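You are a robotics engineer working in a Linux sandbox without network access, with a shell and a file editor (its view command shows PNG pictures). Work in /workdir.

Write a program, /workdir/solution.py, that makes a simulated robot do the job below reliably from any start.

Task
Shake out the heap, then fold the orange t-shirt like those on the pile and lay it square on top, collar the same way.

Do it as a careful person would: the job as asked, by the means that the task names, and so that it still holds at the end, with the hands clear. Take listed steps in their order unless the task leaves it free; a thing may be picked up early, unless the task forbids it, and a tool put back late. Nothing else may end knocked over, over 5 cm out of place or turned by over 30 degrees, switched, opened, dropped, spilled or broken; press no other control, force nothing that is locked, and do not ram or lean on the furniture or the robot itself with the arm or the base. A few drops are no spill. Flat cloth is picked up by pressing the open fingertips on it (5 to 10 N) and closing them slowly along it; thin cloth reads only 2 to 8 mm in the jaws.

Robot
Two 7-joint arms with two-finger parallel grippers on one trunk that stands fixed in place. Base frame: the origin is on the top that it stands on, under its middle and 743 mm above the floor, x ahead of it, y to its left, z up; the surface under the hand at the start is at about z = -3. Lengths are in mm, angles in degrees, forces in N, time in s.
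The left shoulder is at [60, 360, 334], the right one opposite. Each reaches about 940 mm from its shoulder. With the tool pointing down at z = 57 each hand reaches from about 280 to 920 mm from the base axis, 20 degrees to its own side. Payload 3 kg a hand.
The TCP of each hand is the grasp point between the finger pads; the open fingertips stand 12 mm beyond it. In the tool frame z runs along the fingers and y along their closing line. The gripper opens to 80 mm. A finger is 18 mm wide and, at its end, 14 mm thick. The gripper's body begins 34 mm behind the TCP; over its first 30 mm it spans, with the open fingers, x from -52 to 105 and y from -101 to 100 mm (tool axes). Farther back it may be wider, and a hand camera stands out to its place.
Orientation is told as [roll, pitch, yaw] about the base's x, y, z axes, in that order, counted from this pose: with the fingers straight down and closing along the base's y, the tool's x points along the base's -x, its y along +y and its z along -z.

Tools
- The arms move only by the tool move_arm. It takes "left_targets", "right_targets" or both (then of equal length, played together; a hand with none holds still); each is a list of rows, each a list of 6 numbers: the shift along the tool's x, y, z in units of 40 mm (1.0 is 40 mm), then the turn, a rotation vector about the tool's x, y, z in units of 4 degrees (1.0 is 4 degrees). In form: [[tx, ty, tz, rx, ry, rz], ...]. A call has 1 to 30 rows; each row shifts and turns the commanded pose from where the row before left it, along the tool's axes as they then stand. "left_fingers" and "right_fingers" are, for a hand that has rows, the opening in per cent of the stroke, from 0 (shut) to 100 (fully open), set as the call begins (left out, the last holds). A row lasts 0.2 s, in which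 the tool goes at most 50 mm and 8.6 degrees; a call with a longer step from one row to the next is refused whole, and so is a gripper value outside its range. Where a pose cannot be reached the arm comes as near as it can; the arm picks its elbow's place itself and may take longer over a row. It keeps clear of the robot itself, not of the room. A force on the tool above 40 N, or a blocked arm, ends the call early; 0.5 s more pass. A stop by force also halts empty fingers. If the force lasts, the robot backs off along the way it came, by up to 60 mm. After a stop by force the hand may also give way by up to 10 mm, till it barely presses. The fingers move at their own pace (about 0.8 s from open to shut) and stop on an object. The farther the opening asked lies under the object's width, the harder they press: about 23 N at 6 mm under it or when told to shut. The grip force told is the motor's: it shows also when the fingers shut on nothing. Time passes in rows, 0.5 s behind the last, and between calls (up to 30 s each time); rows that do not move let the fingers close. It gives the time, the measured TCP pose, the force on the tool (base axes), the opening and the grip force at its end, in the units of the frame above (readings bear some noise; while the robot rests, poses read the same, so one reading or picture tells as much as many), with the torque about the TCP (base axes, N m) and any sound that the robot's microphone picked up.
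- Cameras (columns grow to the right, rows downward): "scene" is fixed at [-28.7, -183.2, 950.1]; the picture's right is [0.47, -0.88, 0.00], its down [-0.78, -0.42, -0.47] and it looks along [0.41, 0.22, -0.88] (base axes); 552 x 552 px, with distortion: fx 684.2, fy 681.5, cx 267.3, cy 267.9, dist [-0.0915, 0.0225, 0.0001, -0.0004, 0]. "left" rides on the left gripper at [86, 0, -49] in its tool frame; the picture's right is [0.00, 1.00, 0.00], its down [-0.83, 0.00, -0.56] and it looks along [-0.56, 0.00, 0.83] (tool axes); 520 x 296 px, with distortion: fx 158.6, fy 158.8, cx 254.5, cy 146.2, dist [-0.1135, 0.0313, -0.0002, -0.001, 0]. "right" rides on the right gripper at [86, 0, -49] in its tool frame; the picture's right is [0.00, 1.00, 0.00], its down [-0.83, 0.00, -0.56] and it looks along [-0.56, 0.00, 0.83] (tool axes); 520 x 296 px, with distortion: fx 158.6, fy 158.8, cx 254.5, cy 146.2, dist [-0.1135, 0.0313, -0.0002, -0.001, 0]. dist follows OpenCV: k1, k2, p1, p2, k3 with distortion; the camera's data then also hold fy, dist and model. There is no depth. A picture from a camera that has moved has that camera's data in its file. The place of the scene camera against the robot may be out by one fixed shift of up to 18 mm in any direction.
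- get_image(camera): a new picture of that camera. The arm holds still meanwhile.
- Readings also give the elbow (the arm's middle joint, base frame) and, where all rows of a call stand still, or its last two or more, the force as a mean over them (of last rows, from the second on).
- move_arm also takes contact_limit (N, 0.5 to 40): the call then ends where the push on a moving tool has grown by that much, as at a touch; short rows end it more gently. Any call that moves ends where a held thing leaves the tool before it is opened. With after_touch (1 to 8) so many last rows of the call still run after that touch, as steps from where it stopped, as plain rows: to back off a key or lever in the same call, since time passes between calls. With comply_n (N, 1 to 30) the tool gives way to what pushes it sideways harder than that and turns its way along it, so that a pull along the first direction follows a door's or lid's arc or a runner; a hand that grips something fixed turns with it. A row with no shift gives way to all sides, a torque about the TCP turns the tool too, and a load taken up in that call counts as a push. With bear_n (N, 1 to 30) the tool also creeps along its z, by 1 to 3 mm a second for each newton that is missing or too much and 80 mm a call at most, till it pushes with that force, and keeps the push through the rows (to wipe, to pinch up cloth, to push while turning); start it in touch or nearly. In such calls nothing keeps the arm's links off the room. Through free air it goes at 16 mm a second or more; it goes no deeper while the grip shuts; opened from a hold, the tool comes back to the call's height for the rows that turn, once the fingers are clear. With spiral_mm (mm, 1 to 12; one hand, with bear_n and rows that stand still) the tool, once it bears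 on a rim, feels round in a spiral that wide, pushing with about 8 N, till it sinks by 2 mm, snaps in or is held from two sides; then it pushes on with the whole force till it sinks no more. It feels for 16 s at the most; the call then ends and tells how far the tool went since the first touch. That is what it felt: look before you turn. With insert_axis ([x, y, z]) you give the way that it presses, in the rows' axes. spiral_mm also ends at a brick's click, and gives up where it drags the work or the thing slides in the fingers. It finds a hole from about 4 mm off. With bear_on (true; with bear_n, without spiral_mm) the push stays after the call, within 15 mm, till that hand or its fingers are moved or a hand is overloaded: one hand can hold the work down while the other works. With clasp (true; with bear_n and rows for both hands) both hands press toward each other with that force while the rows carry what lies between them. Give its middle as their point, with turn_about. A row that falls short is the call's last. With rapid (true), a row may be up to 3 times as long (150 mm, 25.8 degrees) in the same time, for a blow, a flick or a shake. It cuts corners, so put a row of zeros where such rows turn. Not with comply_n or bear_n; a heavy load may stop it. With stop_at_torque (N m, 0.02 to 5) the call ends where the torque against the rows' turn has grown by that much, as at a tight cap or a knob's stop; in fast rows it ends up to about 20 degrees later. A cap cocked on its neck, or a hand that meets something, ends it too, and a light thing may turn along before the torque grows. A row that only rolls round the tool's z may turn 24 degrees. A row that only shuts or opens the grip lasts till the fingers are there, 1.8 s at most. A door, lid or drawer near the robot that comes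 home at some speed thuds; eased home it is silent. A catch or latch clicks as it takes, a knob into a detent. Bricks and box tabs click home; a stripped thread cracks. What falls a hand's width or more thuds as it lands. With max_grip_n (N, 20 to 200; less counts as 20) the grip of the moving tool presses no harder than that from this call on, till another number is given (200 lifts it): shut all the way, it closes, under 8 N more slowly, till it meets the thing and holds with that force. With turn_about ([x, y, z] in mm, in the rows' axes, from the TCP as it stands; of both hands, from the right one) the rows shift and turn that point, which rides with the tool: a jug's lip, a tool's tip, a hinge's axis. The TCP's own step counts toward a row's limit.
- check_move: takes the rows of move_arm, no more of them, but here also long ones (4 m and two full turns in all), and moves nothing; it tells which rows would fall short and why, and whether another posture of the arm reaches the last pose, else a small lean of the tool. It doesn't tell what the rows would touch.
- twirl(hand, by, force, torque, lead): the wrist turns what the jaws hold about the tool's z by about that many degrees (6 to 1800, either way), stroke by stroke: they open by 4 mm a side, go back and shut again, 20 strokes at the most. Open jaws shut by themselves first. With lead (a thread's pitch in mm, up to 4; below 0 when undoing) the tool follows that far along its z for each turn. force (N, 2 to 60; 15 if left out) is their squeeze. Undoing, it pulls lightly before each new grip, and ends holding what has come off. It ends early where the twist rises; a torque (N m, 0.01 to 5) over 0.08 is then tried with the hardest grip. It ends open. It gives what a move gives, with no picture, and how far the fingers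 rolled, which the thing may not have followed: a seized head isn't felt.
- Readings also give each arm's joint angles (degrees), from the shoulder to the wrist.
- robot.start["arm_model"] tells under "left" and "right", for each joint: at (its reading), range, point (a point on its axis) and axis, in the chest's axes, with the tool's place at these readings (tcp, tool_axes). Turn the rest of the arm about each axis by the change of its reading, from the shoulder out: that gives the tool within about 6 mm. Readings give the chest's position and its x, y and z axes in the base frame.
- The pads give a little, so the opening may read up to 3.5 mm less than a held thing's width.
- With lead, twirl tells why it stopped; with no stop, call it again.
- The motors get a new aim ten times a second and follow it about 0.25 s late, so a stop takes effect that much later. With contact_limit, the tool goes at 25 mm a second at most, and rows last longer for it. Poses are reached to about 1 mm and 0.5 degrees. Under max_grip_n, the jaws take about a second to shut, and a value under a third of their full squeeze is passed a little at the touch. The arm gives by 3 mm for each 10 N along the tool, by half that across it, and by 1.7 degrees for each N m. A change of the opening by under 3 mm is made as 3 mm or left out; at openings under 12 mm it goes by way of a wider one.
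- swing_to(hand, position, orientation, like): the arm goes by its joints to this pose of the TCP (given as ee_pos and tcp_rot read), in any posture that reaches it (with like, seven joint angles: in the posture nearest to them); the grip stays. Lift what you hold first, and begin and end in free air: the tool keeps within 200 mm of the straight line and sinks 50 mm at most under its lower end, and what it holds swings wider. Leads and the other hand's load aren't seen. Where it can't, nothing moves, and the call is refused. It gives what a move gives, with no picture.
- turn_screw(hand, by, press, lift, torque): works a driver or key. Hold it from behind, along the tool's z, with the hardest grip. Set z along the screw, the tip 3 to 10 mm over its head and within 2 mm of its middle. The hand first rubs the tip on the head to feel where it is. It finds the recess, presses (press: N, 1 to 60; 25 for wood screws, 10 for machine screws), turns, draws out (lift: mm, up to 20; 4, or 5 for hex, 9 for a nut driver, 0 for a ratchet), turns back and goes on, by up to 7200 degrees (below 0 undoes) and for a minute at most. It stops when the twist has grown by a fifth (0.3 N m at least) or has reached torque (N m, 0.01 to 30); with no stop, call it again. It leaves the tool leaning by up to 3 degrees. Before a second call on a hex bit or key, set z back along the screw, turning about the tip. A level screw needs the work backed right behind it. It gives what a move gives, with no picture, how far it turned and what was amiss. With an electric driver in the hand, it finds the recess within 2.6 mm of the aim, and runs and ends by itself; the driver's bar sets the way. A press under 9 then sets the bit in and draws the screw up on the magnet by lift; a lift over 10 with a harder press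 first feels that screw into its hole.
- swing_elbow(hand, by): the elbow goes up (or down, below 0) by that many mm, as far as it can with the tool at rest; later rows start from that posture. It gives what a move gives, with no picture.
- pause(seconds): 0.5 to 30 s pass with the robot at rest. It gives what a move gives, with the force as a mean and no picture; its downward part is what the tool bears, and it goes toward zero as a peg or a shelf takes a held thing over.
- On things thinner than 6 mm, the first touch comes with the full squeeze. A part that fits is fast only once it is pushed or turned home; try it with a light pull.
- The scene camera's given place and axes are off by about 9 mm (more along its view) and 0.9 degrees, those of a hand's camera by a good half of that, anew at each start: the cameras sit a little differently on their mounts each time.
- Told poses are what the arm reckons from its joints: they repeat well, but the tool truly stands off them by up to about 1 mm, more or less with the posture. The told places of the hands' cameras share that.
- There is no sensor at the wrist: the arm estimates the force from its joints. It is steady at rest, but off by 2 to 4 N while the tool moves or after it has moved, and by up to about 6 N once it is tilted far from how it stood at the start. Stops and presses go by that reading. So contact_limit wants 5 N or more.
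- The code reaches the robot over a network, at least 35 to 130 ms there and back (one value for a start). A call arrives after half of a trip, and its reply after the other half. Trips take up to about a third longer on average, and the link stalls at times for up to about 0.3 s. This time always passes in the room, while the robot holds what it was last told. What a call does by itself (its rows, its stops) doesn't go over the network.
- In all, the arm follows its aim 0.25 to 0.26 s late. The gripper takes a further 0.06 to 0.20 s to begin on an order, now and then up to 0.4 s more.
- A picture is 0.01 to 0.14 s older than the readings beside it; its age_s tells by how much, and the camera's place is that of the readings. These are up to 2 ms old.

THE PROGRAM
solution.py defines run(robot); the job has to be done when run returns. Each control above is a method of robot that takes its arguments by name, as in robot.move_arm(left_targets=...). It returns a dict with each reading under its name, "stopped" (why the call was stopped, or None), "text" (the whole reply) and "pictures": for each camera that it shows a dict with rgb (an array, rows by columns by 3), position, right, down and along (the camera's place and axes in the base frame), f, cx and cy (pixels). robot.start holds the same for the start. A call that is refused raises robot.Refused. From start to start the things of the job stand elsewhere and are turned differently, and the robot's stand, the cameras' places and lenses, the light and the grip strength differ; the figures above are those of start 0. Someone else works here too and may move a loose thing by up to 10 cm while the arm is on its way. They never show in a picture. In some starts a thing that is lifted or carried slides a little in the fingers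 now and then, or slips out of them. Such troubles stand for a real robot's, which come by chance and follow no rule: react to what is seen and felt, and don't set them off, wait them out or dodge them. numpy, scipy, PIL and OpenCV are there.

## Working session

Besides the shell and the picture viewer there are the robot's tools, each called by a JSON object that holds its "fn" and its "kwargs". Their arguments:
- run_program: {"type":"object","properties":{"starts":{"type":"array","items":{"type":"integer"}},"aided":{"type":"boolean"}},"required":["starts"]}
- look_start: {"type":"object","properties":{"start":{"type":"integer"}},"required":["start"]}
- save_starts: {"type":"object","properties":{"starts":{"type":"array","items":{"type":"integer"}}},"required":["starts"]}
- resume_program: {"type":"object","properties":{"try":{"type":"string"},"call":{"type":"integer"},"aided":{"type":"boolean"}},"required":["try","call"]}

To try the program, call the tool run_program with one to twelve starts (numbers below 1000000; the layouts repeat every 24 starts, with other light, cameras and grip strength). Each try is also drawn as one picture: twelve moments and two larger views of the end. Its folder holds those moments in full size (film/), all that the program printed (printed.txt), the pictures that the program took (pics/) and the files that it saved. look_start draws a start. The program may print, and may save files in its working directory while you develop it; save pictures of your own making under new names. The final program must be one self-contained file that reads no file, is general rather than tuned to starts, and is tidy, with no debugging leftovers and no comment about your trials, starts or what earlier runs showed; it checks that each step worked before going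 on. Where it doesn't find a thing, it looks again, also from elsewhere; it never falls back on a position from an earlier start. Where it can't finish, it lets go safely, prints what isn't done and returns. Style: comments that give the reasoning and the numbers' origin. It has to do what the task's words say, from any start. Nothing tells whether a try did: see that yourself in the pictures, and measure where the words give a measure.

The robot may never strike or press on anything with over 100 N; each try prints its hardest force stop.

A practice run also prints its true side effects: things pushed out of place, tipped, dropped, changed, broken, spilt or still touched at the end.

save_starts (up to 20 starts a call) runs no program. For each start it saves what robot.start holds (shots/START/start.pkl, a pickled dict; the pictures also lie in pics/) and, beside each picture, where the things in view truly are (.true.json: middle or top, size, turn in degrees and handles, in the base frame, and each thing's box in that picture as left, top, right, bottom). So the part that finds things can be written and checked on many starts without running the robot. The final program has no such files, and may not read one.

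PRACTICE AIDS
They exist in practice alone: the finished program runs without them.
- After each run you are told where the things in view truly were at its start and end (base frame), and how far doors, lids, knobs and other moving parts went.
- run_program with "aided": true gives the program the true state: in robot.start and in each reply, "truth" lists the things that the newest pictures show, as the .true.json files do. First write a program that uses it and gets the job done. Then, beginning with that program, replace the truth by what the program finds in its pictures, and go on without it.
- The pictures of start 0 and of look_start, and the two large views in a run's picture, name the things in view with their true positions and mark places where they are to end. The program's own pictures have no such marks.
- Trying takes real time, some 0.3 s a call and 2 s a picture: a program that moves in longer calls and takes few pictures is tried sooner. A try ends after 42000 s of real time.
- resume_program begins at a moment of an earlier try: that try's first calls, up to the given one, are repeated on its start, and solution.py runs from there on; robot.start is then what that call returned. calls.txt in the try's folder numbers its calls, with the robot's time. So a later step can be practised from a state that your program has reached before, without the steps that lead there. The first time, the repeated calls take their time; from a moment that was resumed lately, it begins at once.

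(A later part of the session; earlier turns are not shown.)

View /workdir/view/a.jpg

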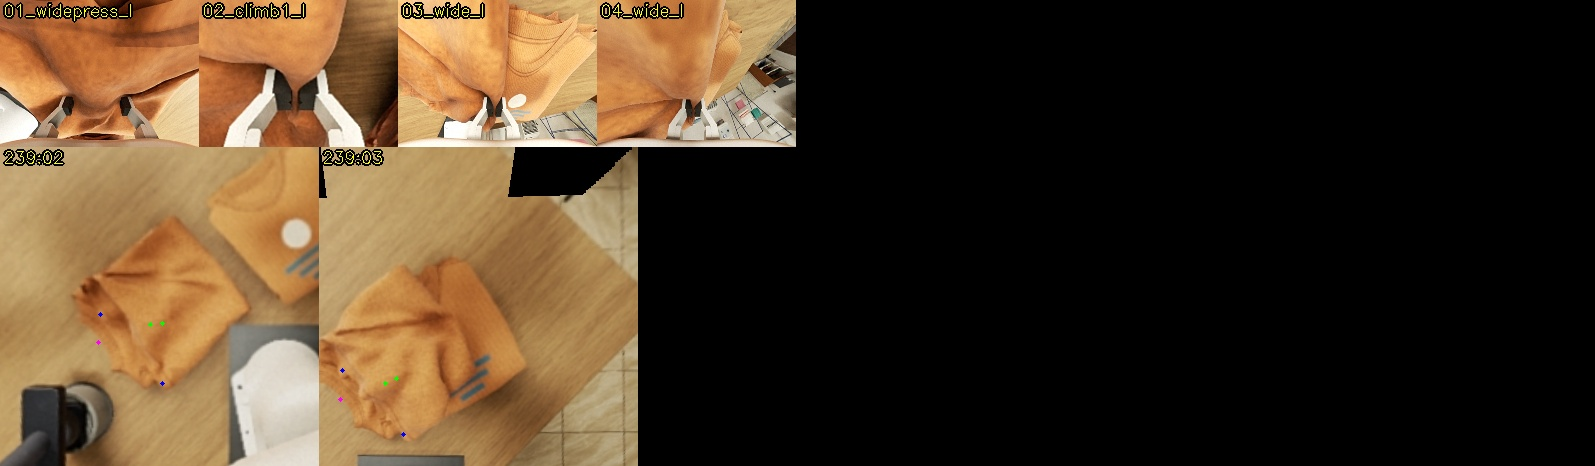

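```bash
cd /workdir && sed -i '1s/^/rm -f \/tmp\/a.png \/tmp\/b.png view\/a.jpg; /' dev/res.sh && python3 - <<'E'
s=open('dev/e9.py').read()
s=s.replace("        r=rect(cloth,174);","""        r=rect(cloth,174); p=r.to_base([[-160,0],[100,0]]); H=hold(np.array([p,p+(55,-15)]),job.table_z+20+np.zeros(2),r.angle+90+np.zeros(2))
        ways=job.get_ready([(margin(x),x) for x in manned(H)])
        a.follow({h:raised(w[0],6) for h,w in ways.items()},GENTLE,80); a.touch({h:raised(w[0],-15) for h,w in ways.items()})
        for h,w in ways.items(): w[:,2]=a.pose(h)[2]-.5
        a.follow(ways,GENTLE); a.follow({h:raised(w[-1],110) for h,w in ways.items()},CALM); cloth=job.look(cloth.middle)
        r=rect(cloth,174);""")
open('dev/e9.py','w').write(s)
E
bash dev/build.sh dev/hook.py dev/lib1.py dev/e9.py && LOOK=014_start239/look03.pkl python3 dev/fake.py 239; head -12 /tmp/f_start239/log.txt | cut -c1-200
```

```text
239 1.0
[0s] LOOK 1 ([[606.0, -48.0, 13.0], [571.0, -144.0, 14.0], [249.0, -71.0, 9.0], [248.0, -43.0, 40.0]], [145.0, 7.0, -2.0], 0.54, 40.0)
[0s] swing left [269.2 -23.3 137.7  -8.3   0.    0. ] 0.0 [21.1, -10.5, 6.0, 126.0, 1.2, 64.5, 26.5] None
[0s] swing right [526.4 -60.9 137.7 171.7   0.    0. ] 0.0 [5.7, -9.3, 3.3, 125.3, 0.6, 64.0, 8.6] None
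[0s] t=2.2 <module>>run 8 80   r:[526.4, -60.9, 23.7, 171.7, 0.0, 0.0] F[0, 0, np.int64(0)] w80.0 l:[269.2, -23.3, 23.7, -8.3, 0.0, 0.0] F[0, 0, np.int64(0)] w80.0
[0s] t=5.6 run>touch 14 None {'contact_limit': 6}  r:[526.4, -60.9, 2.7, 171.7, 0.0, 0.0] F[0, 0, np.int64(7)] w80.0 l:[269.2, -23.3, 2.7, -8.3, 0.0, 0.0] F[0, 0, np.int64(7)] w80.0
[0s] t=7.2 <module>>run 5 None   r:[581.4, -75.9, 2.2, 171.7, 0.0, 0.0] F[0, 0, np.int64(7)] w80.0 l:[324.2, -38.3, 2.2, -8.3, 0.0, 0.0] F[0, 0, np.int64(7)] w80.0
[0s] t=8.6 <module>>run 4 None   r:[581.4, -75.9, 112.2, 171.7, 0.0, 0.0] F[0, 0, np.int64(0)] w80.0 l:[324.2, -38.3, 112.2, -8.3, 0.0, 0.0] F[0, 0, np.int64(0)] w80.0
[0s] swing left [439.1 101.5 430.    0.   20.    0. ] 8.6 [21.1, -10.5, 6.0, 126.0, 1.2, 64.5, 26.5] None
[0s] swing right [ 439.1 -178.5  430.     0.    20.     0. ] 8.6 [5.7, -9.3, 3.3, 125.3, 0.6, 64.0, 8.6] None
[0s] t=9.4 look>stay 1 80   l:[439.1, 101.5, 430.0, 0.0, 20.0, 0.0] F[0, 0, np.int64(0)] w80.0 r:[439.1, -178.5, 430.0, 0.0, 20.0, 0.0] F[0, 0, np.int64(0)] w80.0
[0s] LOOK 2 None
[1s] strip [603.6 -72.2] 171.6955108642578
```

{"fn": "resume_program", "kwargs": {"try": "014_start239", "call": 114, "aided": true}}

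```text
start 239: the program ran to its end; ended at 247 s after 18 calls; force stops 0; side effects: none; picture: runs/021_start239/film.png
truly, at the start (base frame, mm): orange t-shirt middle [167.0, 23.0, 32.0], its own corners (two of the hem, then the upper outer ends) [[230.0, 4.0, -2.0], [160.0, -2.0, -2.0], [95.0, 93.0, 1.0], [170.0, 67.0, -2.0]], the middle of its top edge [174.0, 53.0, 65.0], 17% lying open; folded orange t-shirt middle [332.0, -362.0, 28.0], turned -52.0 degrees; folded orange t-shirt middle [349.0, -368.0, 7.0], turned -55.0 degrees
truly, at the end (base frame, mm): orange t-shirt middle [410.0, -48.0, 4.0], its own corners (two of the hem, then the upper outer ends) [[661.0, -64.0, 14.0], [612.0, -199.0, 12.0], [306.0, -67.0, 8.0], [309.0, -49.0, 38.0]], the middle of its top edge [197.0, -8.0, -2.0], 55% lying open; folded orange t-shirt middle [332.0, -362.0, 28.0], turned -52.0 degrees; folded orange t-shirt middle [349.0, -368.0, 7.0], turned -55.0 degrees
AttributeError("'NoneType' object has no attribute 'items'")
```

```bash
cd /workdir && bash dev/res.sh 021 30
```

```text
03:05
[2s] LOOK 1 ([[609.0, -49.0, 12.0], [562.0, -180.0, 12.0], [250.0, -52.0, 9.0], [254.0, -31.0, 38.0]], [146.0, 10.0, -2.0], 0.55, 38.0)
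[124s] LOOK 2 ([[661.0, -64.0, 14.0], [612.0, -199.0, 12.0], [306.0, -67.0, 8.0], [309.0, -49.0, 38.0]], [197.0, -8.0, -2.0], 0.55, 38.0)
[124s] strip [655.  -97.8] 168.19601440429688
[124s] [[456.  96.]
 [463. -76.]]
[129s] CHECK left hand would fall short: row 6 (row 6: the arm would meet the other arm; short by 30.0 mm and 0.0 degrees; another posture of the arm reaches the last pos
[129s] Traceback (most recent call last):
  File "solution.py", line 1163, in run
    fold2(job,e,f.to_base((224,0)),f.angle+180,30,40,20,0,'half')
    ~~~~~^^^^^^^^^^^^^^^^^^^^^^^^^^^^^^^^^^^^^^^^^^^^^^^^^^^^^^^^
  File "solution.py", line 1132, in fold2
    pinch2(job,ways,w,8,ahead*.5,name)
    ~~~~~~^^^^^^^^^^^^^^^^^^^^^^^^^^^^
  File "solution.py", line 1122, in pinch2
    arms.follow(above(thickness+4),GENTLE,opening); arms.touch(above(-14)); pass
                ~~~~~^^^^^^^^^^^^^
  File "solution.py", line 1121, in <lambda>
    above=lambda height:{h:raised(w[0],job.table_z+FINGERTIP+height-w[0,2]) for h,w in ways.items()}
                                                                                       ^^^^^^^^^^
AttributeError: 'NoneType' object has no attribute 'items'
[ WARN:0@0.007] global loadsave.cpp:275 findDecoder imread_('runs/021_start239/snap*'): can't open/read file: check file path/integrity
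Traceback (most recent call last):
  File "/workdir/dev/snaps.py", line 7, in <module>
    if im.shape[1]==520 and not any(k in f for k in('hang','end','wide')): im=im[130:270,160:350]
       ^^^^^^^^
AttributeError: 'NoneType' object has no attribute 'shape'
[ WARN:0@0.005] global loadsave.cpp:275 findDecoder imread_('/tmp/a.png'): can't open/read file: check file path/integrity
Traceback (most recent call last):
  File "<string>", line 3, in <module>
    a,b=cv2.imread('/tmp/a.png'),cv2.imread('/tmp/b.png');w=max(a.shape[1],b.shape[1])
                                                                ^^^^^^^
AttributeError: 'NoneType' object has no attribute 'shape'
```

View /workdir/view/a.jpg

```text
The path /workdir/view/a.jpg does not exist. Please provide a valid path.
```

```bash
cd /workdir && grep CHECK runs/021_start239/log.txt; grep -n "" runs/021_start239/calls.txt | tail -8; cat dev/t8.py; grep "half\|fold2" runs/014_start239/log.txt | tail -6 | cut -c1-250
```

```text
[129s] CHECK left hand would fall short: row 6 (row 6: the arm would meet the other arm; short by 30.0 mm and 0.0 degrees; another posture of the arm reaches the last pose) {'left': [[227.0, 69.0, 30.0, -102.0, 0.0, 5.0], [247.0, 65.0, 30.0, -102.0, 0.0, 5.0], [410.0, 31.0, 177.0, -102.0, 0.0, 0.0], [478.0, 17.0, 177.0, -102.0, 0.0, -5.0], [637.0, -16.0, 56.0, -102.0, 0.0, -15.0], [671.0, -23.0, 30.0, -102.0, 0.0, -15.0], [671.0, -23.0, 90.0, -102.0, 0.0, -15.0]], 'right': [[199.0, -101.0, 30.0, 78.0, 10.0, -5.0], [218.0, -105.0, 30.0, 78.0, 8.0, -5.0], [376.0, -138.0, 172.0, 78.0, 0.0, -0.0], [442.0, -151.0, 172.0, 78.0, 0.0, 5.0], [596.0, -183.0, 55.0, 78.0, 0.0, 15.0], [628.0, -190.0, 30.0, 78.0, 0.0, 15.0], [628.0, -190.0, 90.0, 78.0, 0.0, 15.0]]}
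125:125 235.7 s swing_to
126:126 240.3 s swing_to
127:127 241.1 s move_arm
128:128 241.2 s get_image
129:129 241.4 s get_image
130:130 244.1 s swing_to
131:131 246.5 s swing_to
132:132 246.6 s check_move
import sys,pickle,re,collections; sys.path.insert(0,'dev')
from sol import *
np.set_printoptions(precision=0,suppress=True,linewidth=200)
def parts(ways):
    ways={h: ways.get(h, PARKED[h][None]) for h in HANDS}
    shapes, slacks = zip(*(arm_shape(hand, way) for hand, way in ways.items()))
    m=lambda L:min(x.min() for x in L)
    return dict(slack=m(slacks),mast_hand=m([gap((a[...,:7,:],r[:7]),(MAST_BALLS[:,:3],MAST_BALLS[:,3])) for a,r in shapes]),mast_arm=m([gap((a[...,7:,:],r[7:]),(MAST_BALLS[:,:3],MAST_BALLS[:,3])) for a,r in shapes]),own=m([gap((at[..., :7, :], r[:7]), (at[..., -4:, :], r[-4:])) for at, r in shapes]),pair=gap(*shapes).min())
D=[]
for s in (26,50,74,98,122): D+=pickle.load(open(f'runs/010_start{s}/cal.pkl','rb'))
print(collections.Counter(re.sub(r'[-\d.]+','#',t)[:150] for W,t in D).most_common(8))
T=collections.defaultdict(lambda:[0,0])
for W,t in D:
    p=parts(W); k=min(p,key=p.get); rest=sorted(p.values())[1]
    if rest<20 or p[k]<-50: continue
    if k=='slack':
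        h=min(W,key=lambda h:arm_shape(h,W[h])[1].min()); r=norm(W[h][-1,:2]-SHOULDER[h][:2])
        k2='turn' if abs(4*(161-abs(wrist_turn(h,W[h])).max())-p[k])<1 else 'bear' if abs(bearing(h,W[h][-1]))>145 else 'near' if r<500 else 'far'
    else: k2=k+str(len(W))*(k=='pair')
    T[k2,int(np.floor(p[k]/10))][t.startswith('every')]+=1
for k in sorted({a for a,b in T}): print('%-10s'%k,*['%4d:%2d/%-3d'%(b*10,T[k,b][1],sum(T[k,b])) for b in range(-5,5)])
T=collections.defaultdict(list)
for W,t in D:
    p=parts(W); k=min(p,key=p.get); rest=sorted(p.values())[1]
    if rest<20 or p[k]<-45 or k!='pair': continue
    ways={h: W.get(h, np.repeat(PARKED[h][None],10,0)) for h in HANDS}
    (a,ra),(b,rb)=[arm_shape(h,w)[0] for h,w in ways.items()]
    d=norm(a[:,:,None]-b[:,None])-ra[:,None]-rb; n,i,j=np.unravel_index(d.argmin(),d.shape)
    T[tuple(sorted((int(i),int(j))))].append((round(float(d.min())),t.startswith('every')))
for k,v in sorted(T.items()):
    if len(v)>6: print(k,'ok',np.percentile([m for m,o in v if o] or [999],[0,20]),sum(o for m,o in v),'fail',np.percentile([m for m,o in v if not o] or [-999],[80,100]),sum(not o for m,o in v))
[294s] t=204.6 run>fold2 14 None   r:[580.0, -24.8, 23.2, 171.5, 0.1, -14.8] F[-0.8, 2.8, -2.0] w3.6 l:[267.9, -49.2, 24.1, -9.0, 0.1, 14.9] F[-1.1, 1.4, 1.7] w1.9
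[332s] t=207.5 run>fold2 9 24   r:[576.0, -50.8, 133.5, 171.0, 0.2, -15.3] F[-1.2, 3.0, -2.7] w23.5 l:[264.4, -73.6, 134.1, -8.5, -0.2, 15.0] F[-0.2, 0.4, 0.3] w24.0
[355s] t=225.4 fold2>pinch2 9 40   r:[579.2, -160.4, 20.7, 81.5, -0.2, 4.9] F[-0.2, 1.7, -2.3] w40.1 l:[609.8, 21.4, 22.0, -98.9, 0.1, -5.0] F[1.2, 0.6, 0.5] w39.8
[416s] t=230.2 fold2>pinch2 2 0 {'max_grip_n': 20}  r:[569.0, -158.8, 13.0, 81.5, -0.3, 5.0] F[-1.8, -0.1, 2.9] w14.4 l:[599.7, 23.0, 12.4, -98.8, 0.0, -4.8] F[0.4, 0.2, 5.2] w13.4
[500s] t=236.0 run>fold2 20 None   r:[174.2, -98.5, 32.3, 81.4, 12.6, -14.9] F[-2.0, 1.7, -1.7] w3.1 l:[198.8, 83.4, 32.4, -98.6, 6.3, 14.9] F[1.9, -1.8, 0.9] w3.1
[537s] t=238.8 run>fold2 9 24   r:[149.8, -95.0, 143.6, 81.4, 11.9, -15.0] F[-0.8, 2.7, -0.5] w24.0 l:[174.2, 86.9, 144.5, -98.6, 6.2, 14.8] F[-0.1, -0.7, 0.3] w24.2
```

```bash
cd /workdir && cat dev/ed.py && python3 - <<'E'
import sys; sys.path.insert(0,'dev')
from ed import *
sub(A,'''    radius = norm(way[..., :2] - SHOULDER[hand][:2]) - WRIST_OFFSET
''','''    outward = np.cos(np.radians(way[..., 3] - bearing(hand, way)))
    radius = norm(way[..., :2] - SHOULDER[hand][:2]) - WRIST_OFFSET + HAND_LENGTH * np.radians(way[..., 4]) * outward
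''')
sub(A,'''    outward = np.cos(np.radians(way[..., 3] - bearing(hand, way)))
    lean = (np.clip(radius, least, most) - radius) / HAND_LENGTH * outward / np.maximum(outward ** 2, 0.3)
''','''    lean = (np.clip(radius, least, most) - radius) / HAND_LENGTH * outward / np.maximum(outward ** 2, 0.3)
''')
sub(A,'''np.clip(np.degrees(lean), -14, 25), way[..., 5])''','''np.clip(way[..., 4] + np.degrees(lean), -14, 25), way[..., 5])''')
sub(P,'''    return pose(points, z, angle - 90 * sides, 0, tilt * sides)''','''    span = norm(np.diff(points, axis=-2))
    # Hands that are close lean apart, to make room for the wrists.
    return pose(points, z, angle - 90 * sides, np.interp(span, (0, 1, 180, 250), (0, -9, -9, 0)), tilt * sides)''')
sub(P,"local[..., 3] + places[..., 2], 0, local[..., 5])","local[..., 3] + places[..., 2], local[..., 4], local[..., 5])")
s=open('dev/e9.py').read()
i=s.index("        r=rect(cloth,174); p="); j=s.index("        r=rect(cloth,174); f=")
open('dev/e9.py','w').write((s[:i]+s[j:]).replace('014_start239/look03','021_start239/look02'))
E
bash dev/build.sh dev/hook.py dev/lib1.py dev/e9.py && LOOK=021_start239/look02.pkl python3 dev/fake.py 239; head -8 /tmp/f_start239/log.txt | cut -c1-200
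```

```text
def sub(f,a,b):
    s=open(f).read(); assert a in s,(f,a); open(f,'w').write(s.replace(a,b))
def between(f,a,b,new):
    s=open(f).read(); i=s.index(a); j=s.index(b,i) if b else len(s); open(f,'w').write(s[:i]+new+s[j:])
B,A,V,S,P,J=['/workdir/src/'+n+'.py' for n in ('10_base','20_arms','30_vision','35_shirt','40_plan','50_job')]
239 0.7
[0s] LOOK 1 ([[661.0, -64.0, 14.0], [612.0, -199.0, 12.0], [306.0, -67.0, 8.0], [309.0, -49.0, 38.0]], [197.0, -8.0, -2.0], 0.55, 38.0)
[0s] strip [655.  -97.8] 168.19601440429688
[0s] [[456.  96.]
 [463. -76.]]
[0s] swing left [ 227.1   69.3  149.7 -101.8   -2.7    5. ] 0.0 [21.1, -10.5, 6.0, 126.0, 1.2, 64.5, 26.5] None
[0s] swing right [ 198.8 -100.5  149.7   78.2    9.7   -5. ] 0.0 [5.7, -9.3, 3.3, 125.3, 0.6, 64.0, 8.6] None
[0s] t=2.2 fold2>pinch2 8 40   l:[227.1, 69.3, 21.7, -101.8, -2.7, 5.0] F[0, 0, np.int64(0)] w40.0 r:[198.8, -100.5, 21.7, 78.2, 9.7, -5.0] F[0, 0, np.int64(0)] w40.0
[0s] t=6.2 pinch2>touch 17 None {'contact_limit': 6}  l:[227.1, 69.3, -4.3, -101.8, -2.7, 5.0] F[0, 0, np.int64(7)] w40.0 r:[198.8, -100.5, -4.3, 78.2, 9.7, -5.0] F[0, 0, np.int64(7)] w40.0
```

{"fn": "resume_program", "kwargs": {"try": "021_start239", "call": 129, "aided": true}}

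```text
start 239: the program ran to its end; ended at 308 s after 38 calls; force stops 0; side effects: none; picture: runs/022_start239/film.png
truly, at the start (base frame, mm): orange t-shirt middle [167.0, 23.0, 32.0], its own corners (two of the hem, then the upper outer ends) [[230.0, 4.0, -2.0], [160.0, -2.0, -2.0], [95.0, 93.0, 1.0], [170.0, 67.0, -2.0]], the middle of its top edge [174.0, 53.0, 65.0], 17% lying open; folded orange t-shirt middle [332.0, -362.0, 28.0], turned -52.0 degrees; folded orange t-shirt middle [349.0, -368.0, 7.0], turned -55.0 degrees
truly, at the end (base frame, mm): orange t-shirt middle [549.0, -182.0, 22.0], its own corners (two of the hem, then the upper outer ends) [[576.0, -128.0, 4.0], [613.0, -289.0, 3.0], [529.0, -245.0, 14.0], [608.0, -233.0, 3.0]], the middle of its top edge [601.0, -186.0, 50.0], 17% lying open; folded orange t-shirt middle [332.0, -362.0, 28.0], turned -52.0 degrees; folded orange t-shirt middle [349.0, -368.0, 7.0], turned -55.0 degrees
AttributeError("'NoneType' object has no attribute 'items'")
```

```bash
cd /workdir && bash dev/res.sh 022 30 2>&1 | cut -c1-170
```

```text
03:16
[111s] LOOK 1 ([[661.0, -64.0, 14.0], [612.0, -199.0, 12.0], [306.0, -67.0, 8.0], [309.0, -49.0, 38.0]], [197.0, -8.0, -2.0], 0.55, 38.0)
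[111s] strip [654.7 -98. ] 168.12659454345703
[111s] [[456.  97.]
 [464. -76.]]
[344s] LOOK 2 ([[554.0, -165.0, 5.0], [522.0, -328.0, 6.0], [466.0, -253.0, 23.0], [541.0, -274.0, 2.0]], [544.0, -226.0, 52.0], 0.17, 95.0)
[344s] [ 509.9 -211.9] 368.5108804702759
[344s] one [ 53.  27. 156.  53.]
[540s] LOOK 3 ([[576.0, -128.0, 4.0], [613.0, -289.0, 3.0], [529.0, -245.0, 14.0], [608.0, -233.0, 3.0]], [601.0, -186.0, 50.0], 0.17, 71.0)
[540s] [ 554.7 -184.9] 32.92397689819336 [ 561.3 -182.8]
[540s] one [-15. -15. -55. -15.]
[549s] CHECK left hand would fall short: row 10, 11, 12 (row 10: the arm would meet the other arm; short by 29.0 mm and 3.0 degrees; no clear posture reaches the last pos
[553s] CHECK left hand would fall short: row 10, 11, 12 (row 10: the arm would meet the other arm; short by 39.0 mm and 4.0 degrees; no clear posture reaches the last pos
[553s] Traceback (most recent call last):
  File "solution.py", line 1168, in run
    ways=one(job,xy,[8]+[42+20]*(n+1),218,0,'left'); h,w=next(iter(ways.items()))
                                                                   ^^^^^^^^^^
AttributeError: 'NoneType' object has no attribute 'items'

(40, 1) 3.1(3) 3.6(4)
```

View /workdir/view/a.jpg

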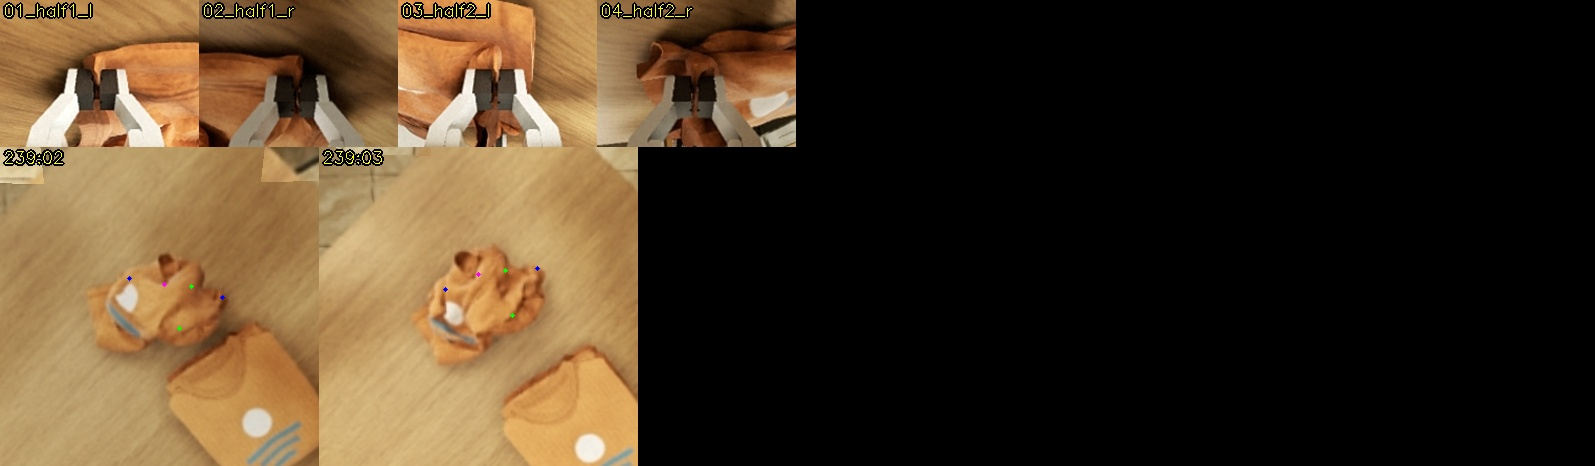

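```bash
cd /workdir && ls runs/022_start239/film; grep "t=\|swing" runs/022_start239/log.txt | head -14 | cut -c1-220; python3 dev/tile.py view/a.jpg 2 1.4 runs/022_start239/snap0[1-4]*; python3 dev/tile.py view/b.jpg 4 0.7 $(ls runs/022_start239/film/* | head -8)
```

```text
00_215s.png
01_228s.png
02_228s.png
03_240s.png
04_254s.png
05_254s.png
06_269s.png
07_269s.png
08_284s.png
09_303s.png
10_303s.png
11_308s.png
[114s] swing left [ 226.1   69.8  149.7 -101.9   -2.4    5. ] 244.5 [56.4, -16.5, 4.7, 171.2, -3.2, 19.9, -38.1] None
[116s] swing right [ 198.3 -101.1  149.7   78.1    9.9   -5. ] 246.9 [57.7, -19.3, 7.6, 169.5, -7.5, 38.2, -7.6] None
[120s] t=249.3 fold2>pinch2 8 40   l:[226.0, 70.0, 21.5, -101.6, -2.3, 5.0] F[-0.1, 0.7, 0.9] w40.1 r:[198.0, -101.1, 21.0, 78.1, 10.3, -5.0] F[-0.1, 1.2, -0.7] w40.1
[135s] t=251.4 pinch2>touch 17 None {'contact_limit': 6} stopped in row 8 (right hand): the force on the tool changed by as much as was asked; the  l:[226.1, 70.9, 14.2, -102.2, -2.3, 5.0] F[-0.4, 0.6, 0.3] w40.1 r:[198.
[145s] t=252.7 pinch2>touch 12 None {'contact_limit': 6} stopped in row 3 (left hand): the force on the tool changed by as much as was asked; the c l:[225.8, 70.5, 12.4, -102.2, -2.3, 5.0] F[1.0, 1.0, 2.0] w40.1
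[161s] t=254.4 fold2>pinch2 2 0 {'max_grip_n': 20}  l:[236.0, 67.5, 13.5, -102.2, -2.3, 5.1] F[2.8, -1.2, 4.1] w3.6 r:[207.9, -102.3, 13.9, 78.2, 10.0, -5.1] F[-0.7, 0.4, 1.3] w3.1
[169s] t=255.2 pinch2>stay 1 None   l:[236.2, 67.6, 13.5, -102.2, -2.3, 5.1] F[2.8, -1.1, 4.5] w3.6 r:[208.0, -102.1, 13.8, 78.2, 10.0, -5.1] F[-0.4, -0.3, 2.6] w3.1
[229s] t=260.9 run>fold2 22 None   l:[671.1, -22.0, 27.7, -101.5, -9.0, -15.1] F[-0.6, 1.5, 2.8] w3.6 r:[628.1, -192.6, 28.7, 77.9, -8.7, 14.8] F[-2.2, 1.9, -2.1] w3.1
[262s] swing left [493.8  85.5 430.    0.   20.    0. ] 263.5 [13.3, 24.1, 20.7, 95.5, -4.5, 70.1, -10.8] stopped (left hand): the held thing left the tool; the commanded pose is now the measured one
[296s] swing right [ 493.8 -194.5  430.     0.    20.     0. ] 266.9 [25.8, -4.9, -7.4, 107.4, 5.5, 96.6, 18.1] None
[315s] swing left [493.8  85.5 430.    0.   20.    0. ] 268.6 [21.5, 2.5, 7.1, 98.9, 9.1, 96.0, 28.4] None
[339s] t=270.4 look>stay 1 80   l:[493.4, 85.5, 429.8, 0.1, 19.9, 0.0] F[0.2, 1.2, 0.4] w79.9 r:[493.6, -194.5, 429.6, -0.1, 20.1, -0.1] F[-2.4, 0.7, -1.0] w79.9
[352s] swing left [400. 480. 400.   0.   0.   0.] 273.8 [-18.7, -35.7, -0.5, 142.5, -0.4, 73.5, -18.8] None
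[354s] swing right [ 490.1 -214.9  137.7    8.5    0.     0. ] 276.2 [24.4, 5.0, -5.6, 146.4, 1.4, 28.6, 8.9] None
```

View /workdir/view/a.jpg

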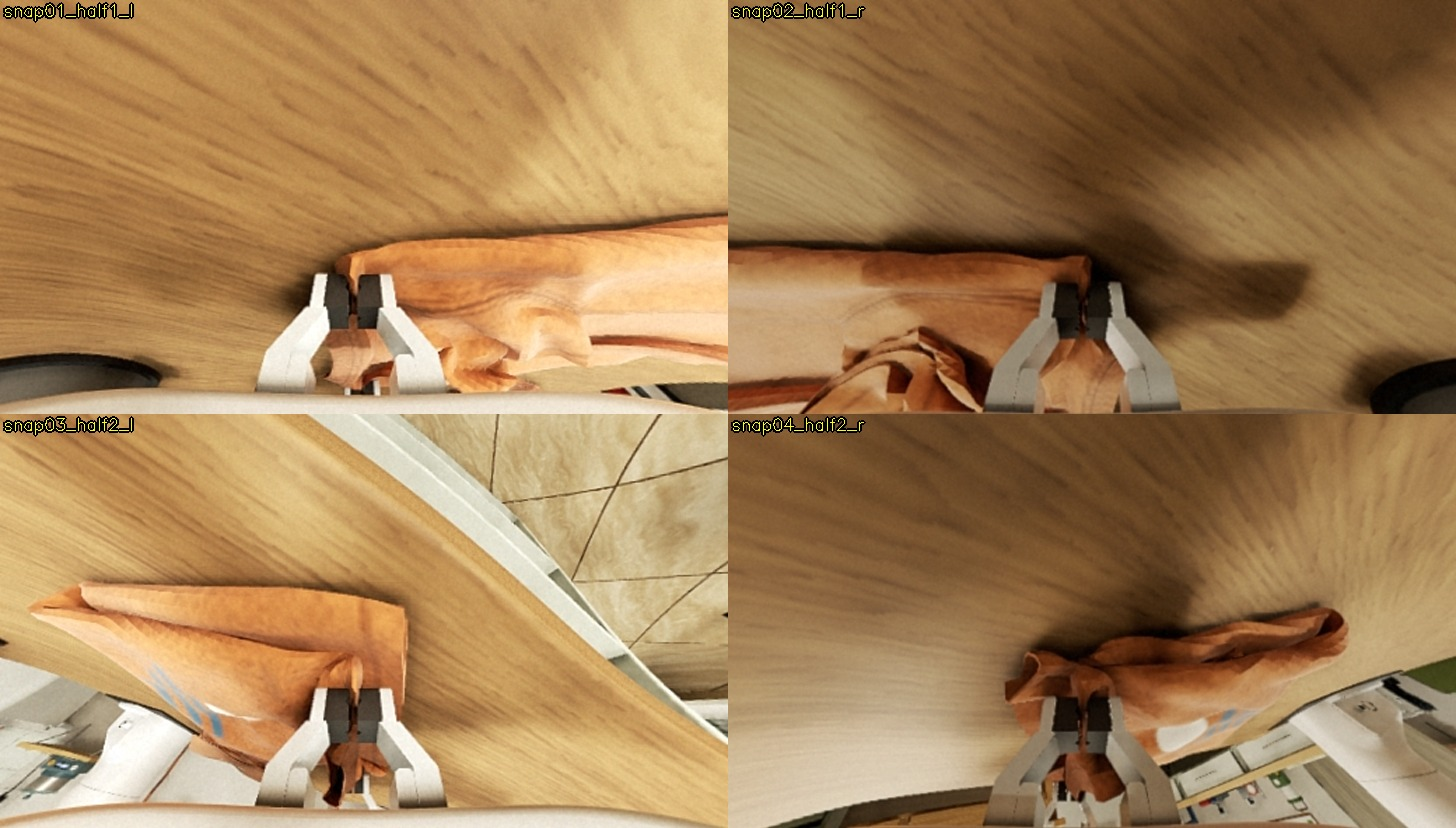

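View /workdir/view/b.jpg

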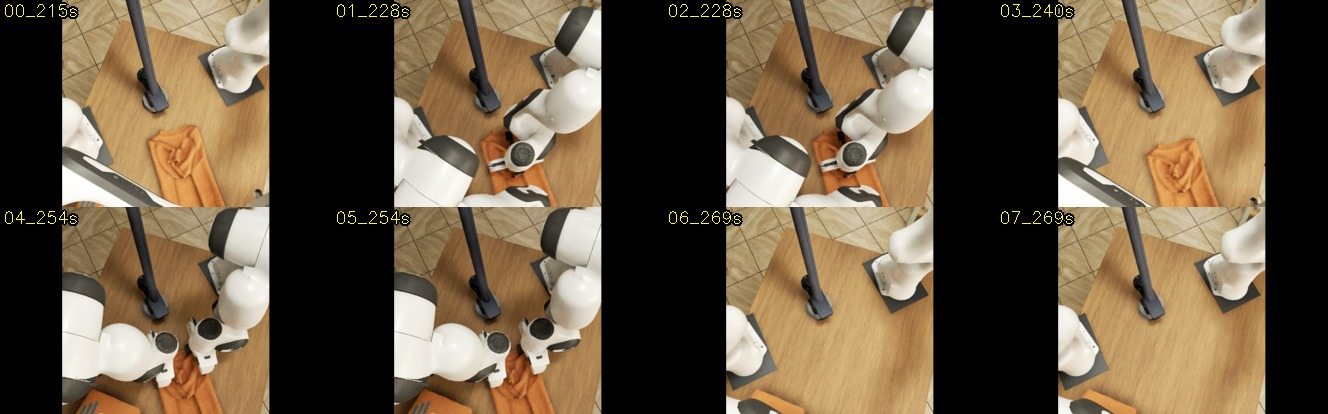

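```bash
cd /workdir && python3 - <<'E'
s=open('dev/lib1.py').read(); e6=open('dev/e6.py').read()
s=e6[:e6.index('def carry')]+s[s.index('def one'):]
s=s.replace('''def rect(cloth,angle):
    (cx,cy),(a,b),t=cv2.minAreaRect(np.float32(cloth.edge)); t+=90*round((angle-t)/90); return Frame((cx,cy),t)''','''def rect(cloth,angle):
    (cx,cy),(a,b),t=cv2.minAreaRect(np.float32(cloth.edge))
    v=optimize.least_squares(lambda v:depth_in_box(Frame(v[:2],v[2]).to_local(cloth.edge),v[3:]),[cx,cy,t,a,b],loss='cauchy',f_scale=4).x
    log('rect',v); return Frame(v[:2],v[2]+90*round((angle-v[2])/90))''')
s=s.replace("a.touch({h:raised(w[0],-15)})","a.touch({h:raised(w[0],top-60)})")
open('dev/lib1.py','w').write(s)
s=open('dev/e9.py').read()
s=s.replace("pile=Frame((332,-362),38); g=Frame(pile.to_base((134+122+35,0)),38)","pile=Frame((300,-170),15); g=Frame(pile.to_base((134+122+45,0)),15)")
s=s.replace("press_slide(job,f,g); cloth=job.look(g.origin); f=rect(cloth,38); log(f.origin,f.angle,g.origin)","""press_slide(job,f,g); press_slide(job,Frame((332,-362),38),pile,'left',62); job.pile=pile; cloth=job.look(g.origin-(80,0)); f=rect(cloth,15); log(f.origin,f.angle,g.origin,truth(job))
        if 'runs' in os.getcwd(): t=truth(job)['pile']; pile=Frame(t[0][:2],t[1]+90)""")
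s=s.replace("PARKED['right']=pose((100,-760),400,40)","PARKED['right']=pose((250,-660),400,20)").replace("218,0,'left'","pile.angle+180,0,'left'")
open('dev/e9.py','w').write(s)
E
bash dev/build.sh dev/hook.py dev/lib1.py dev/e9.py && LOOK=021_start239/look02.pkl python3 dev/fake.py 239; grep -v "STEP\|swing" /tmp/f_start239/log.txt | cut -c1-110 | head -40
```

```text
239 0.8
[0s] LOOK 1 ([[661.0, -64.0, 14.0], [612.0, -199.0, 12.0], [306.0, -67.0, 8.0], [309.0, -49.0, 38.0]], [197.0,
[0s] rect [424.  -53.7  80.3 208.8 465.4]
[0s] strip [654.7 -93.1] 170.29536314405
[0s] [[458.  86.]
 [461. -85.]]
[0s] t=2.2 fold2>pinch2 8 40   l:[224.5, 66.7, 21.7, -99.7, -3.0, 5.0] F[0, 0, np.int64(0)] w40.0 r:[198.6, -1
[0s] t=6.2 pinch2>touch 17 None {'contact_limit': 6}  l:[224.5, 66.7, -4.3, -99.7, -3.0, 5.0] F[0, 0, np.int64
[0s] t=7.2 fold2>pinch2 2 0 {'max_grip_n': 20}  l:[234.4, 65.0, -4.3, -99.7, -3.0, 5.0] F[0, 0, np.int64(7)] w
[0s] t=8.0 pinch2>stay 1 None   l:[234.4, 65.0, -4.3, -99.7, -3.0, 5.0] F[0, 0, np.int64(7)] w4 r:[208.5, -104
[0s] t=13.0 run>fold2 22 None   l:[667.0, -9.0, 29.7, -99.7, -9.0, -15.0] F[0, 0, np.int64(0)] w4 r:[635.2, -1
[0s] t=15.4 run>fold2 9 24   l:[691.7, -13.2, 139.7, -99.7, -9.0, -15.0] F[0, 0, np.int64(0)] w24.0 r:[659.9, 
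[0s] t=16.2 look>stay 1 80   l:[493.9, 85.2, 430.0, 0.0, 20.0, 0.0] F[0, 0, np.int64(0)] w80.0 r:[493.9, -194.
[1s] LOOK 2 None
[1s] rect [424.  -53.7  80.3 208.8 465.4]
[1s] [424.  -53.7] 350.29536314405
[1s] one [104. 153. 165. 104.]
[1s] t=18.2 run>press_slide 7 80   r:[404.3, -50.3, 33.7, -9.7, 0.0, 0.0] F[0, 0, np.int64(0)] w80.0
[1s] t=24.0 press_slide>touch 26 None {'contact_limit': 6}  r:[404.3, -50.3, -6.3, -9.7, 0.0, 0.0] F[0, 0, np.
[1s] t=27.2 run>press_slide 13 None   r:[571.4, -97.3, -7.3, 15.0, 0.0, 0.0] F[0, 0, np.int64(7)] w80.0
[1s] t=28.6 run>press_slide 4 None   r:[571.4, -97.3, 102.7, 15.0, 0.0, 0.0] F[0, 0, np.int64(0)] w80.0
[1s] one [ 17. -61.  32.  17.]
[1s] t=30.2 run>press_slide 5 80   l:[316.2, -374.3, 59.7, 38.0, 3.4, 0.0] F[0, 0, np.int64(0)] w80.0
[1s] t=36.0 press_slide>touch 26 None {'contact_limit': 6}  l:[316.2, -374.3, 19.7, 38.0, 3.4, 0.0] F[0, 0, np
[1s] t=39.6 run>press_slide 15 None   l:[280.7, -175.2, 18.7, 15.0, -0.0, 0.0] F[0, 0, np.int64(0)] w80.0
[1s] t=41.0 run>press_slide 4 None   l:[280.7, -175.2, 128.7, 15.0, -0.0, 0.0] F[0, 0, np.int64(0)] w80.0
[1s] t=41.8 look>stay 1 80   l:[575.7, 47.9, 430.0, 0.0, 20.0, 0.0] F[0, 0, np.int64(0)] w80.0 r:[575.7, -232.
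[1s] LOOK 3 None
[1s] rect [423.8 -56.7  81.1 215.4 465.1]
[1s] [423.8 -56.7] -8.89017848246776 [590.7 -92.1] {'pile': (array([ 332., -362.,   28.]), -52.0), 'low': (arr
[1s] one [ -6. -56. -24.  23.]
[1s] t=43.8 run>pinch2 7 40   l:[480.6, -121.6, 35.7, -75.0, 0.0, 0.0] F[0, 0, np.int64(0)] w40.0
[1s] t=49.6 pinch2>touch 26 None {'contact_limit': 6}  l:[480.6, -121.6, -4.3, -75.0, 0.0, 0.0] F[0, 0, np.int
[1s] t=50.6 run>pinch2 2 0 {'max_grip_n': 20}  l:[490.3, -119.0, -4.3, -75.0, 0.0, 0.0] F[0, 0, np.int64(7)] w
[1s] t=51.4 pinch2>stay 1 None   l:[490.3, -119.0, -4.3, -75.0, 0.0, 0.0] F[0, 0, np.int64(7)] w4
[1s] t=53.0 <module>>run 5 None   l:[497.0, -117.2, 71.7, -75.0, 0.0, 0.0] F[0, 0, np.int64(0)] w4
[1s] t=54.2 <module>>run 3 None   l:[463.1, -126.3, 71.7, -75.0, 0.0, 0.0] F[0, 0, np.int64(0)] w4
[1s] t=55.4 <module>>run 3 None   l:[429.2, -135.4, 71.7, -75.0, 0.0, 0.0] F[0, 0, np.int64(0)] w4
[1s] t=56.6 <module>>run 3 None   l:[395.3, -144.5, 71.7, -75.0, 0.0, 0.0] F[0, 0, np.int64(0)] w4
[1s] t=57.8 <module>>run 3 None   l:[361.4, -153.6, 71.7, -75.0, 0.0, 0.0] F[0, 0, np.int64(0)] w4
[1s] t=59.0 <module>>run 3 None   l:[327.5, -162.6, 71.7, -75.0, 0.0, 0.0] F[0, 0, np.int64(0)] w4
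```

{"fn": "resume_program", "kwargs": {"try": "021_start239", "call": 129, "aided": true}}

```text
start 239: the program ran to its end; ended at 326 s after 47 calls; force stops 0; side effects: small tee pile was pushed out of place; small tee pile was pushed out of place; picture: runs/023_start239/film.png
truly, at the start (base frame, mm): orange t-shirt middle [167.0, 23.0, 32.0], its own corners (two of the hem, then the upper outer ends) [[230.0, 4.0, -2.0], [160.0, -2.0, -2.0], [95.0, 93.0, 1.0], [170.0, 67.0, -2.0]], the middle of its top edge [174.0, 53.0, 65.0], 17% lying open; folded orange t-shirt middle [332.0, -362.0, 28.0], turned -52.0 degrees; folded orange t-shirt middle [349.0, -368.0, 7.0], turned -55.0 degrees
truly, at the end (base frame, mm): orange t-shirt middle [580.0, -89.0, 9.0], its own corners (two of the hem, then the upper outer ends) [[689.0, -38.0, 10.0], [706.0, -184.0, 14.0], [590.0, -178.0, 13.0], [524.0, -47.0, 8.0]], the middle of its top edge [697.0, -56.0, 5.0], 29% lying open; folded orange t-shirt middle [297.0, -191.0, 28.0], turned -76.0 degrees; folded orange t-shirt middle [309.0, -247.0, 7.0], turned -70.0 degrees
AttributeError("'NoneType' object has no attribute 'items'")
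```

```bash
cd /workdir && bash dev/res.sh 023 30 2>&1 | cut -c1-170
```

```text
03:25
[2s] LOOK 1 ([[661.0, -64.0, 14.0], [612.0, -199.0, 12.0], [306.0, -67.0, 8.0], [309.0, -49.0, 38.0]], [197.0, -8.0, -2.0], 0.55, 38.0)
[2s] rect [424.6 -53.7  80.3 208.9 465.1]
[2s] strip [655.2 -93. ] 170.33252060189162
[2s] [[458.  86.]
 [462. -85.]]
[186s] LOOK 2 ([[683.0, -66.0, 9.0], [645.0, -209.0, 14.0], [539.0, -158.0, 14.0], [528.0, -16.0, 10.0]], [684.0, -87.0, 7.0], 0.29, 31.0)
[186s] rect [570.2 -80.1  80.4 225.4 230.9]
[186s] [570.2 -80.1] 350.4310888753483
[186s] one [104. 153. 166. 104.]
[304s] one [ 17. -61.  32.  17.]
[333s] LOOK 3 ([[689.0, -38.0, 10.0], [706.0, -184.0, 14.0], [590.0, -178.0, 13.0], [524.0, -47.0, 8.0]], [697.0, -56.0, 5.0], 0.29, 31.0)
[333s] rect [586.4 -93.6  11.6 229.4 227.5]
[334s] [586.4 -93.6] 11.562575278916935 [590.7 -92.1] {'pile': (array([ 332., -362.,   28.]), -52.0), 'low': (array([ 349., -368.,    7.]), -55.0), 'shirt': (array([580.,
[334s] one [-15. -15. -55. -15.]
[342s] CHECK left hand would fall short: row 10, 11, 12 (row 10: the arm would meet the other arm; short by 34.0 mm and 2.0 degrees; no clear posture reaches the last pos
[346s] CHECK left hand would fall short: row 10, 11, 12 (row 10: the arm would meet the other arm; short by 34.0 mm and 2.0 degrees; no clear posture reaches the last pos
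[346s] Traceback (most recent call last):
  File "solution.py", line 1172, in run
    ways=one(job,xy,[8]+[42+20]*(n+1),pile.angle+180,0,'left'); h,w=next(iter(ways.items()))
                                                                              ^^^^^^^^^^
AttributeError: 'NoneType' object has no attribute 'items'

(40, 1) 3.1(2) 3.1(5)
```

View /workdir/view/a.jpg

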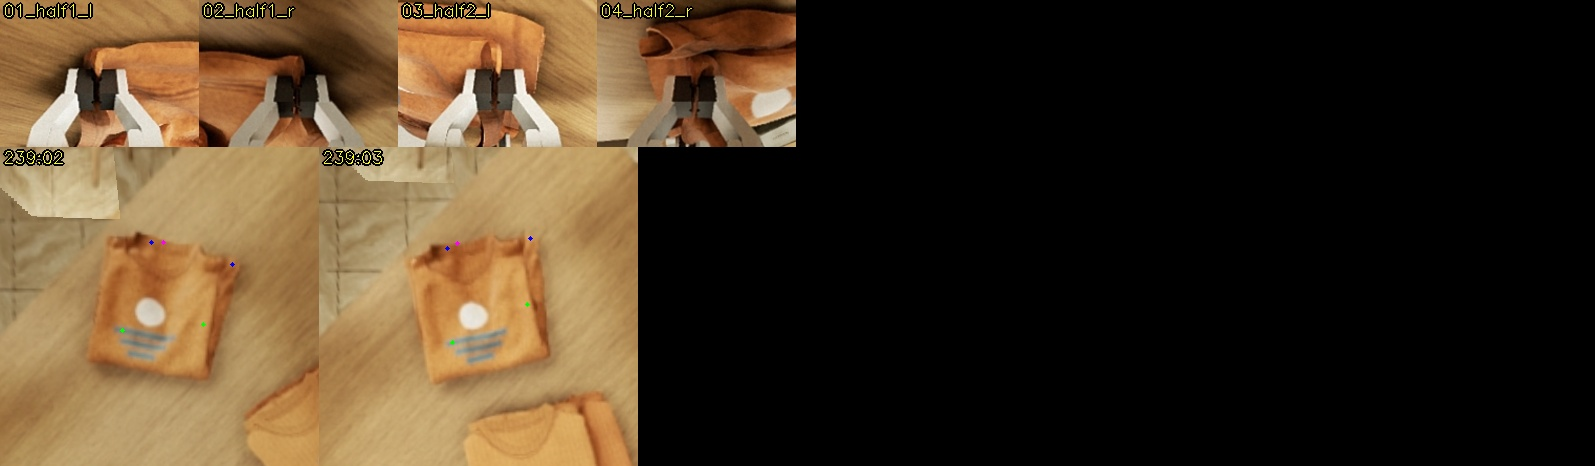

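```bash
cd /workdir
grep -n get_image runs/023_start239/calls.txt | tail -9 | tr '\n' ' '
cat > dev/e10.py <<'E'
def run(robot):
    job=Job(robot); a=job.arms; restore(job,'023_start239/look03.pkl'); real='runs' in os.getcwd()
    try:
        p=Frame((297,-191),14); ways=one(job,p.to_base([[0,-200],[0,-80]]),7,14,0,'left'); h,w=next(iter(ways.items()))
        a.follow(ways,GENTLE,80); a.follow({h:[w[-1]-np.append(10*p.y,[0,0,0,0]),raised(w[-1],120)]},CALM)
        pile=job.pile=Frame(p.to_base((0,36)),14); cloth=job.look((380,-130)); t=truth(job); log(t)
        if real: pile=Frame(t['pile'][0][:2],t['pile'][1]+90)
        f=rect(cloth,15); log(pile.to_local(f.origin),f.angle)
        PARKED['right']=pose((250,-660),400,20)
        e=edge_point(cloth,f.origin,-f.x); ah=-pile.x; bite,o=28,40; end=pile.to_base((-105,0))
        n=9; xy=[e-(bite-o/2)*ah]+[e-25*ah+k/n*(end-e+25*ah) for k in range(n+1)]
        ways=one(job,xy,[8]+[42+20]*(n+1),pile.angle+180,0,'left'); h,w=next(iter(ways.items()))
        pinch2(job,ways,o,22,-ah*.5,'climb'); up=0; last=truth(job)['pile'][0]
        for k,p in enumerate(w[1:]):
            a.follow({h:raised(p,up)},GENTLE); t=truth(job,[*HANDS,'scene']); log('STEP',k,up,pile.to_local(p[:2]),t['pile'],t['low'])
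            if norm(t['pile'][0]-last)>3: up+=30; a.follow({h:raised(p,up)-np.append(15*ah,[0,0,0,0])},GENTLE)
            last=t['pile'][0]
        a.follow({h:raised(w[-1],-8)},GENTLE); snap(job,ways,'wide'); job.release({h:raised(w,-8)},ah,36); view(job,pile.origin,'end')
    except Exception as e:
        log(traceback.format_exc()); print(repr(e))
E
bash dev/build.sh dev/hook.py dev/lib1.py dev/e10.py && LOOK=023_start239/look03.pkl python3 dev/fake.py 239; grep -v "STEP\|swing\|t=" /tmp/f_start239/log.txt | cut -c1-110 | head -40
```

```text
141:141 255.7 s get_image 143:143 261.2 s get_image 144:144 261.4 s get_image 149:149 271.7 s get_image 150:150 271.8 s get_image 168:168 311.1 s get_image 169:169 311.2 s get_image 170:170 311.6 s get_image 171:171 311.7 s get_image 239 0.3
[0s] one [ 21. -23. -23.  21.]
[0s] LOOK 1 None
[0s] {'pile': (array([ 332., -362.,   28.]), -52.0), 'low': (array([ 349., -368.,    7.]), -55.0)}
[0s] rect [586.4 -93.6  11.5 229.4 227.5]
[0s] [304.3 -11.5] 11.488648416071046
[0s] one [-11. -59.  -9.  37.]
[0s] LOOK 2 None
```

{"fn": "resume_program", "kwargs": {"try": "023_start239", "call": 169, "aided": true}}

```text
start 239: the program ran to its end; ended at 373 s after 68 calls; force stops 0; side effects: small tee pile was pushed out of place; small tee pile was pushed out of place; picture: runs/024_start239/film.png
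truly, at the start (base frame, mm): orange t-shirt middle [167.0, 23.0, 32.0], its own corners (two of the hem, then the upper outer ends) [[230.0, 4.0, -2.0], [160.0, -2.0, -2.0], [95.0, 93.0, 1.0], [170.0, 67.0, -2.0]], the middle of its top edge [174.0, 53.0, 65.0], 17% lying open; folded orange t-shirt middle [332.0, -362.0, 28.0], turned -52.0 degrees; folded orange t-shirt middle [349.0, -368.0, 7.0], turned -55.0 degrees
truly, at the end (base frame, mm): orange t-shirt middle [278.0, -113.0, 49.0], its own corners (two of the hem, then the upper outer ends) [[396.0, -71.0, 38.0], [400.0, -216.0, 32.0], [281.0, -205.0, 53.0], [229.0, -67.0, 48.0]], the middle of its top edge [390.0, -98.0, 42.0], 28% lying open; folded orange t-shirt middle [261.0, -101.0, 28.0], turned -77.0 degrees; folded orange t-shirt middle [291.0, -155.0, 7.0], turned -73.0 degrees
```

```bash
cd /workdir && bash dev/res.sh 024 30 2>&1 | cut -c1-170
```

```text
03:37
[293s] one [ 21. -23. -23.  21.]
[309s] LOOK 1 ([[689.0, -38.0, 10.0], [706.0, -184.0, 14.0], [590.0, -178.0, 13.0], [524.0, -47.0, 8.0]], [697.0, -56.0, 5.0], 0.29, 31.0)
[309s] {'pile': (array([ 282., -100.,   28.]), -78.0), 'low': (array([ 349., -368.,    7.]), -55.0), 'shirt': (array([580., -89.,   9.]), None)}
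[309s] rect [586.  -94.5  12.1 235.6 228.8]
[309s] [298.5 -57.8] 12.127572371670459
[309s] one [ -17. -102.   30.   78.]
[401s] STEP 0 0 [200.5 -58.1] (array([ 282., -100.,   28.]), -78.0) (array([ 291., -155.,    7.]), -73.0)
[420s] STEP 1 0 [166.5 -51.7] (array([ 282., -100.,   28.]), -78.0) (array([ 291., -155.,    7.]), -73.0)
[439s] STEP 2 0 [132.6 -45.2] (array([ 282., -100.,   28.]), -78.0) (array([ 291., -155.,    7.]), -73.0)
[460s] STEP 3 0 [ 98.7 -38.7] (array([ 282., -100.,   28.]), -78.0) (array([ 291., -155.,    7.]), -73.0)
[482s] STEP 4 0 [ 64.7 -32.3] (array([ 280., -101.,   28.]), -78.0) (array([ 291., -155.,    7.]), -73.0)
[508s] STEP 5 0 [ 30.8 -25.8] (array([ 261., -101.,   28.]), -77.0) (array([ 291., -155.,    7.]), -73.0)
[545s] STEP 6 30 [ -3.2 -19.4] (array([ 261., -101.,   28.]), -77.0) (array([ 291., -155.,    7.]), -73.0)
[567s] STEP 7 30 [-37.1 -12.9] (array([ 261., -101.,   28.]), -77.0) (array([ 291., -155.,    7.]), -73.0)
[587s] STEP 8 30 [-71.1  -6.5] (array([ 261., -101.,   28.]), -77.0) (array([ 291., -155.,    7.]), -73.0)
[607s] STEP 9 30 [-105.    0.] (array([ 261., -101.,   28.]), -77.0) (array([ 291., -155.,    7.]), -73.0)
[646s] LOOK 2 ([[396.0, -71.0, 38.0], [400.0, -216.0, 32.0], [281.0, -205.0, 53.0], [229.0, -67.0, 48.0]], [390.0, -98.0, 42.0], 0.28, 74.0)
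(40, 1) 4.3(3)
```

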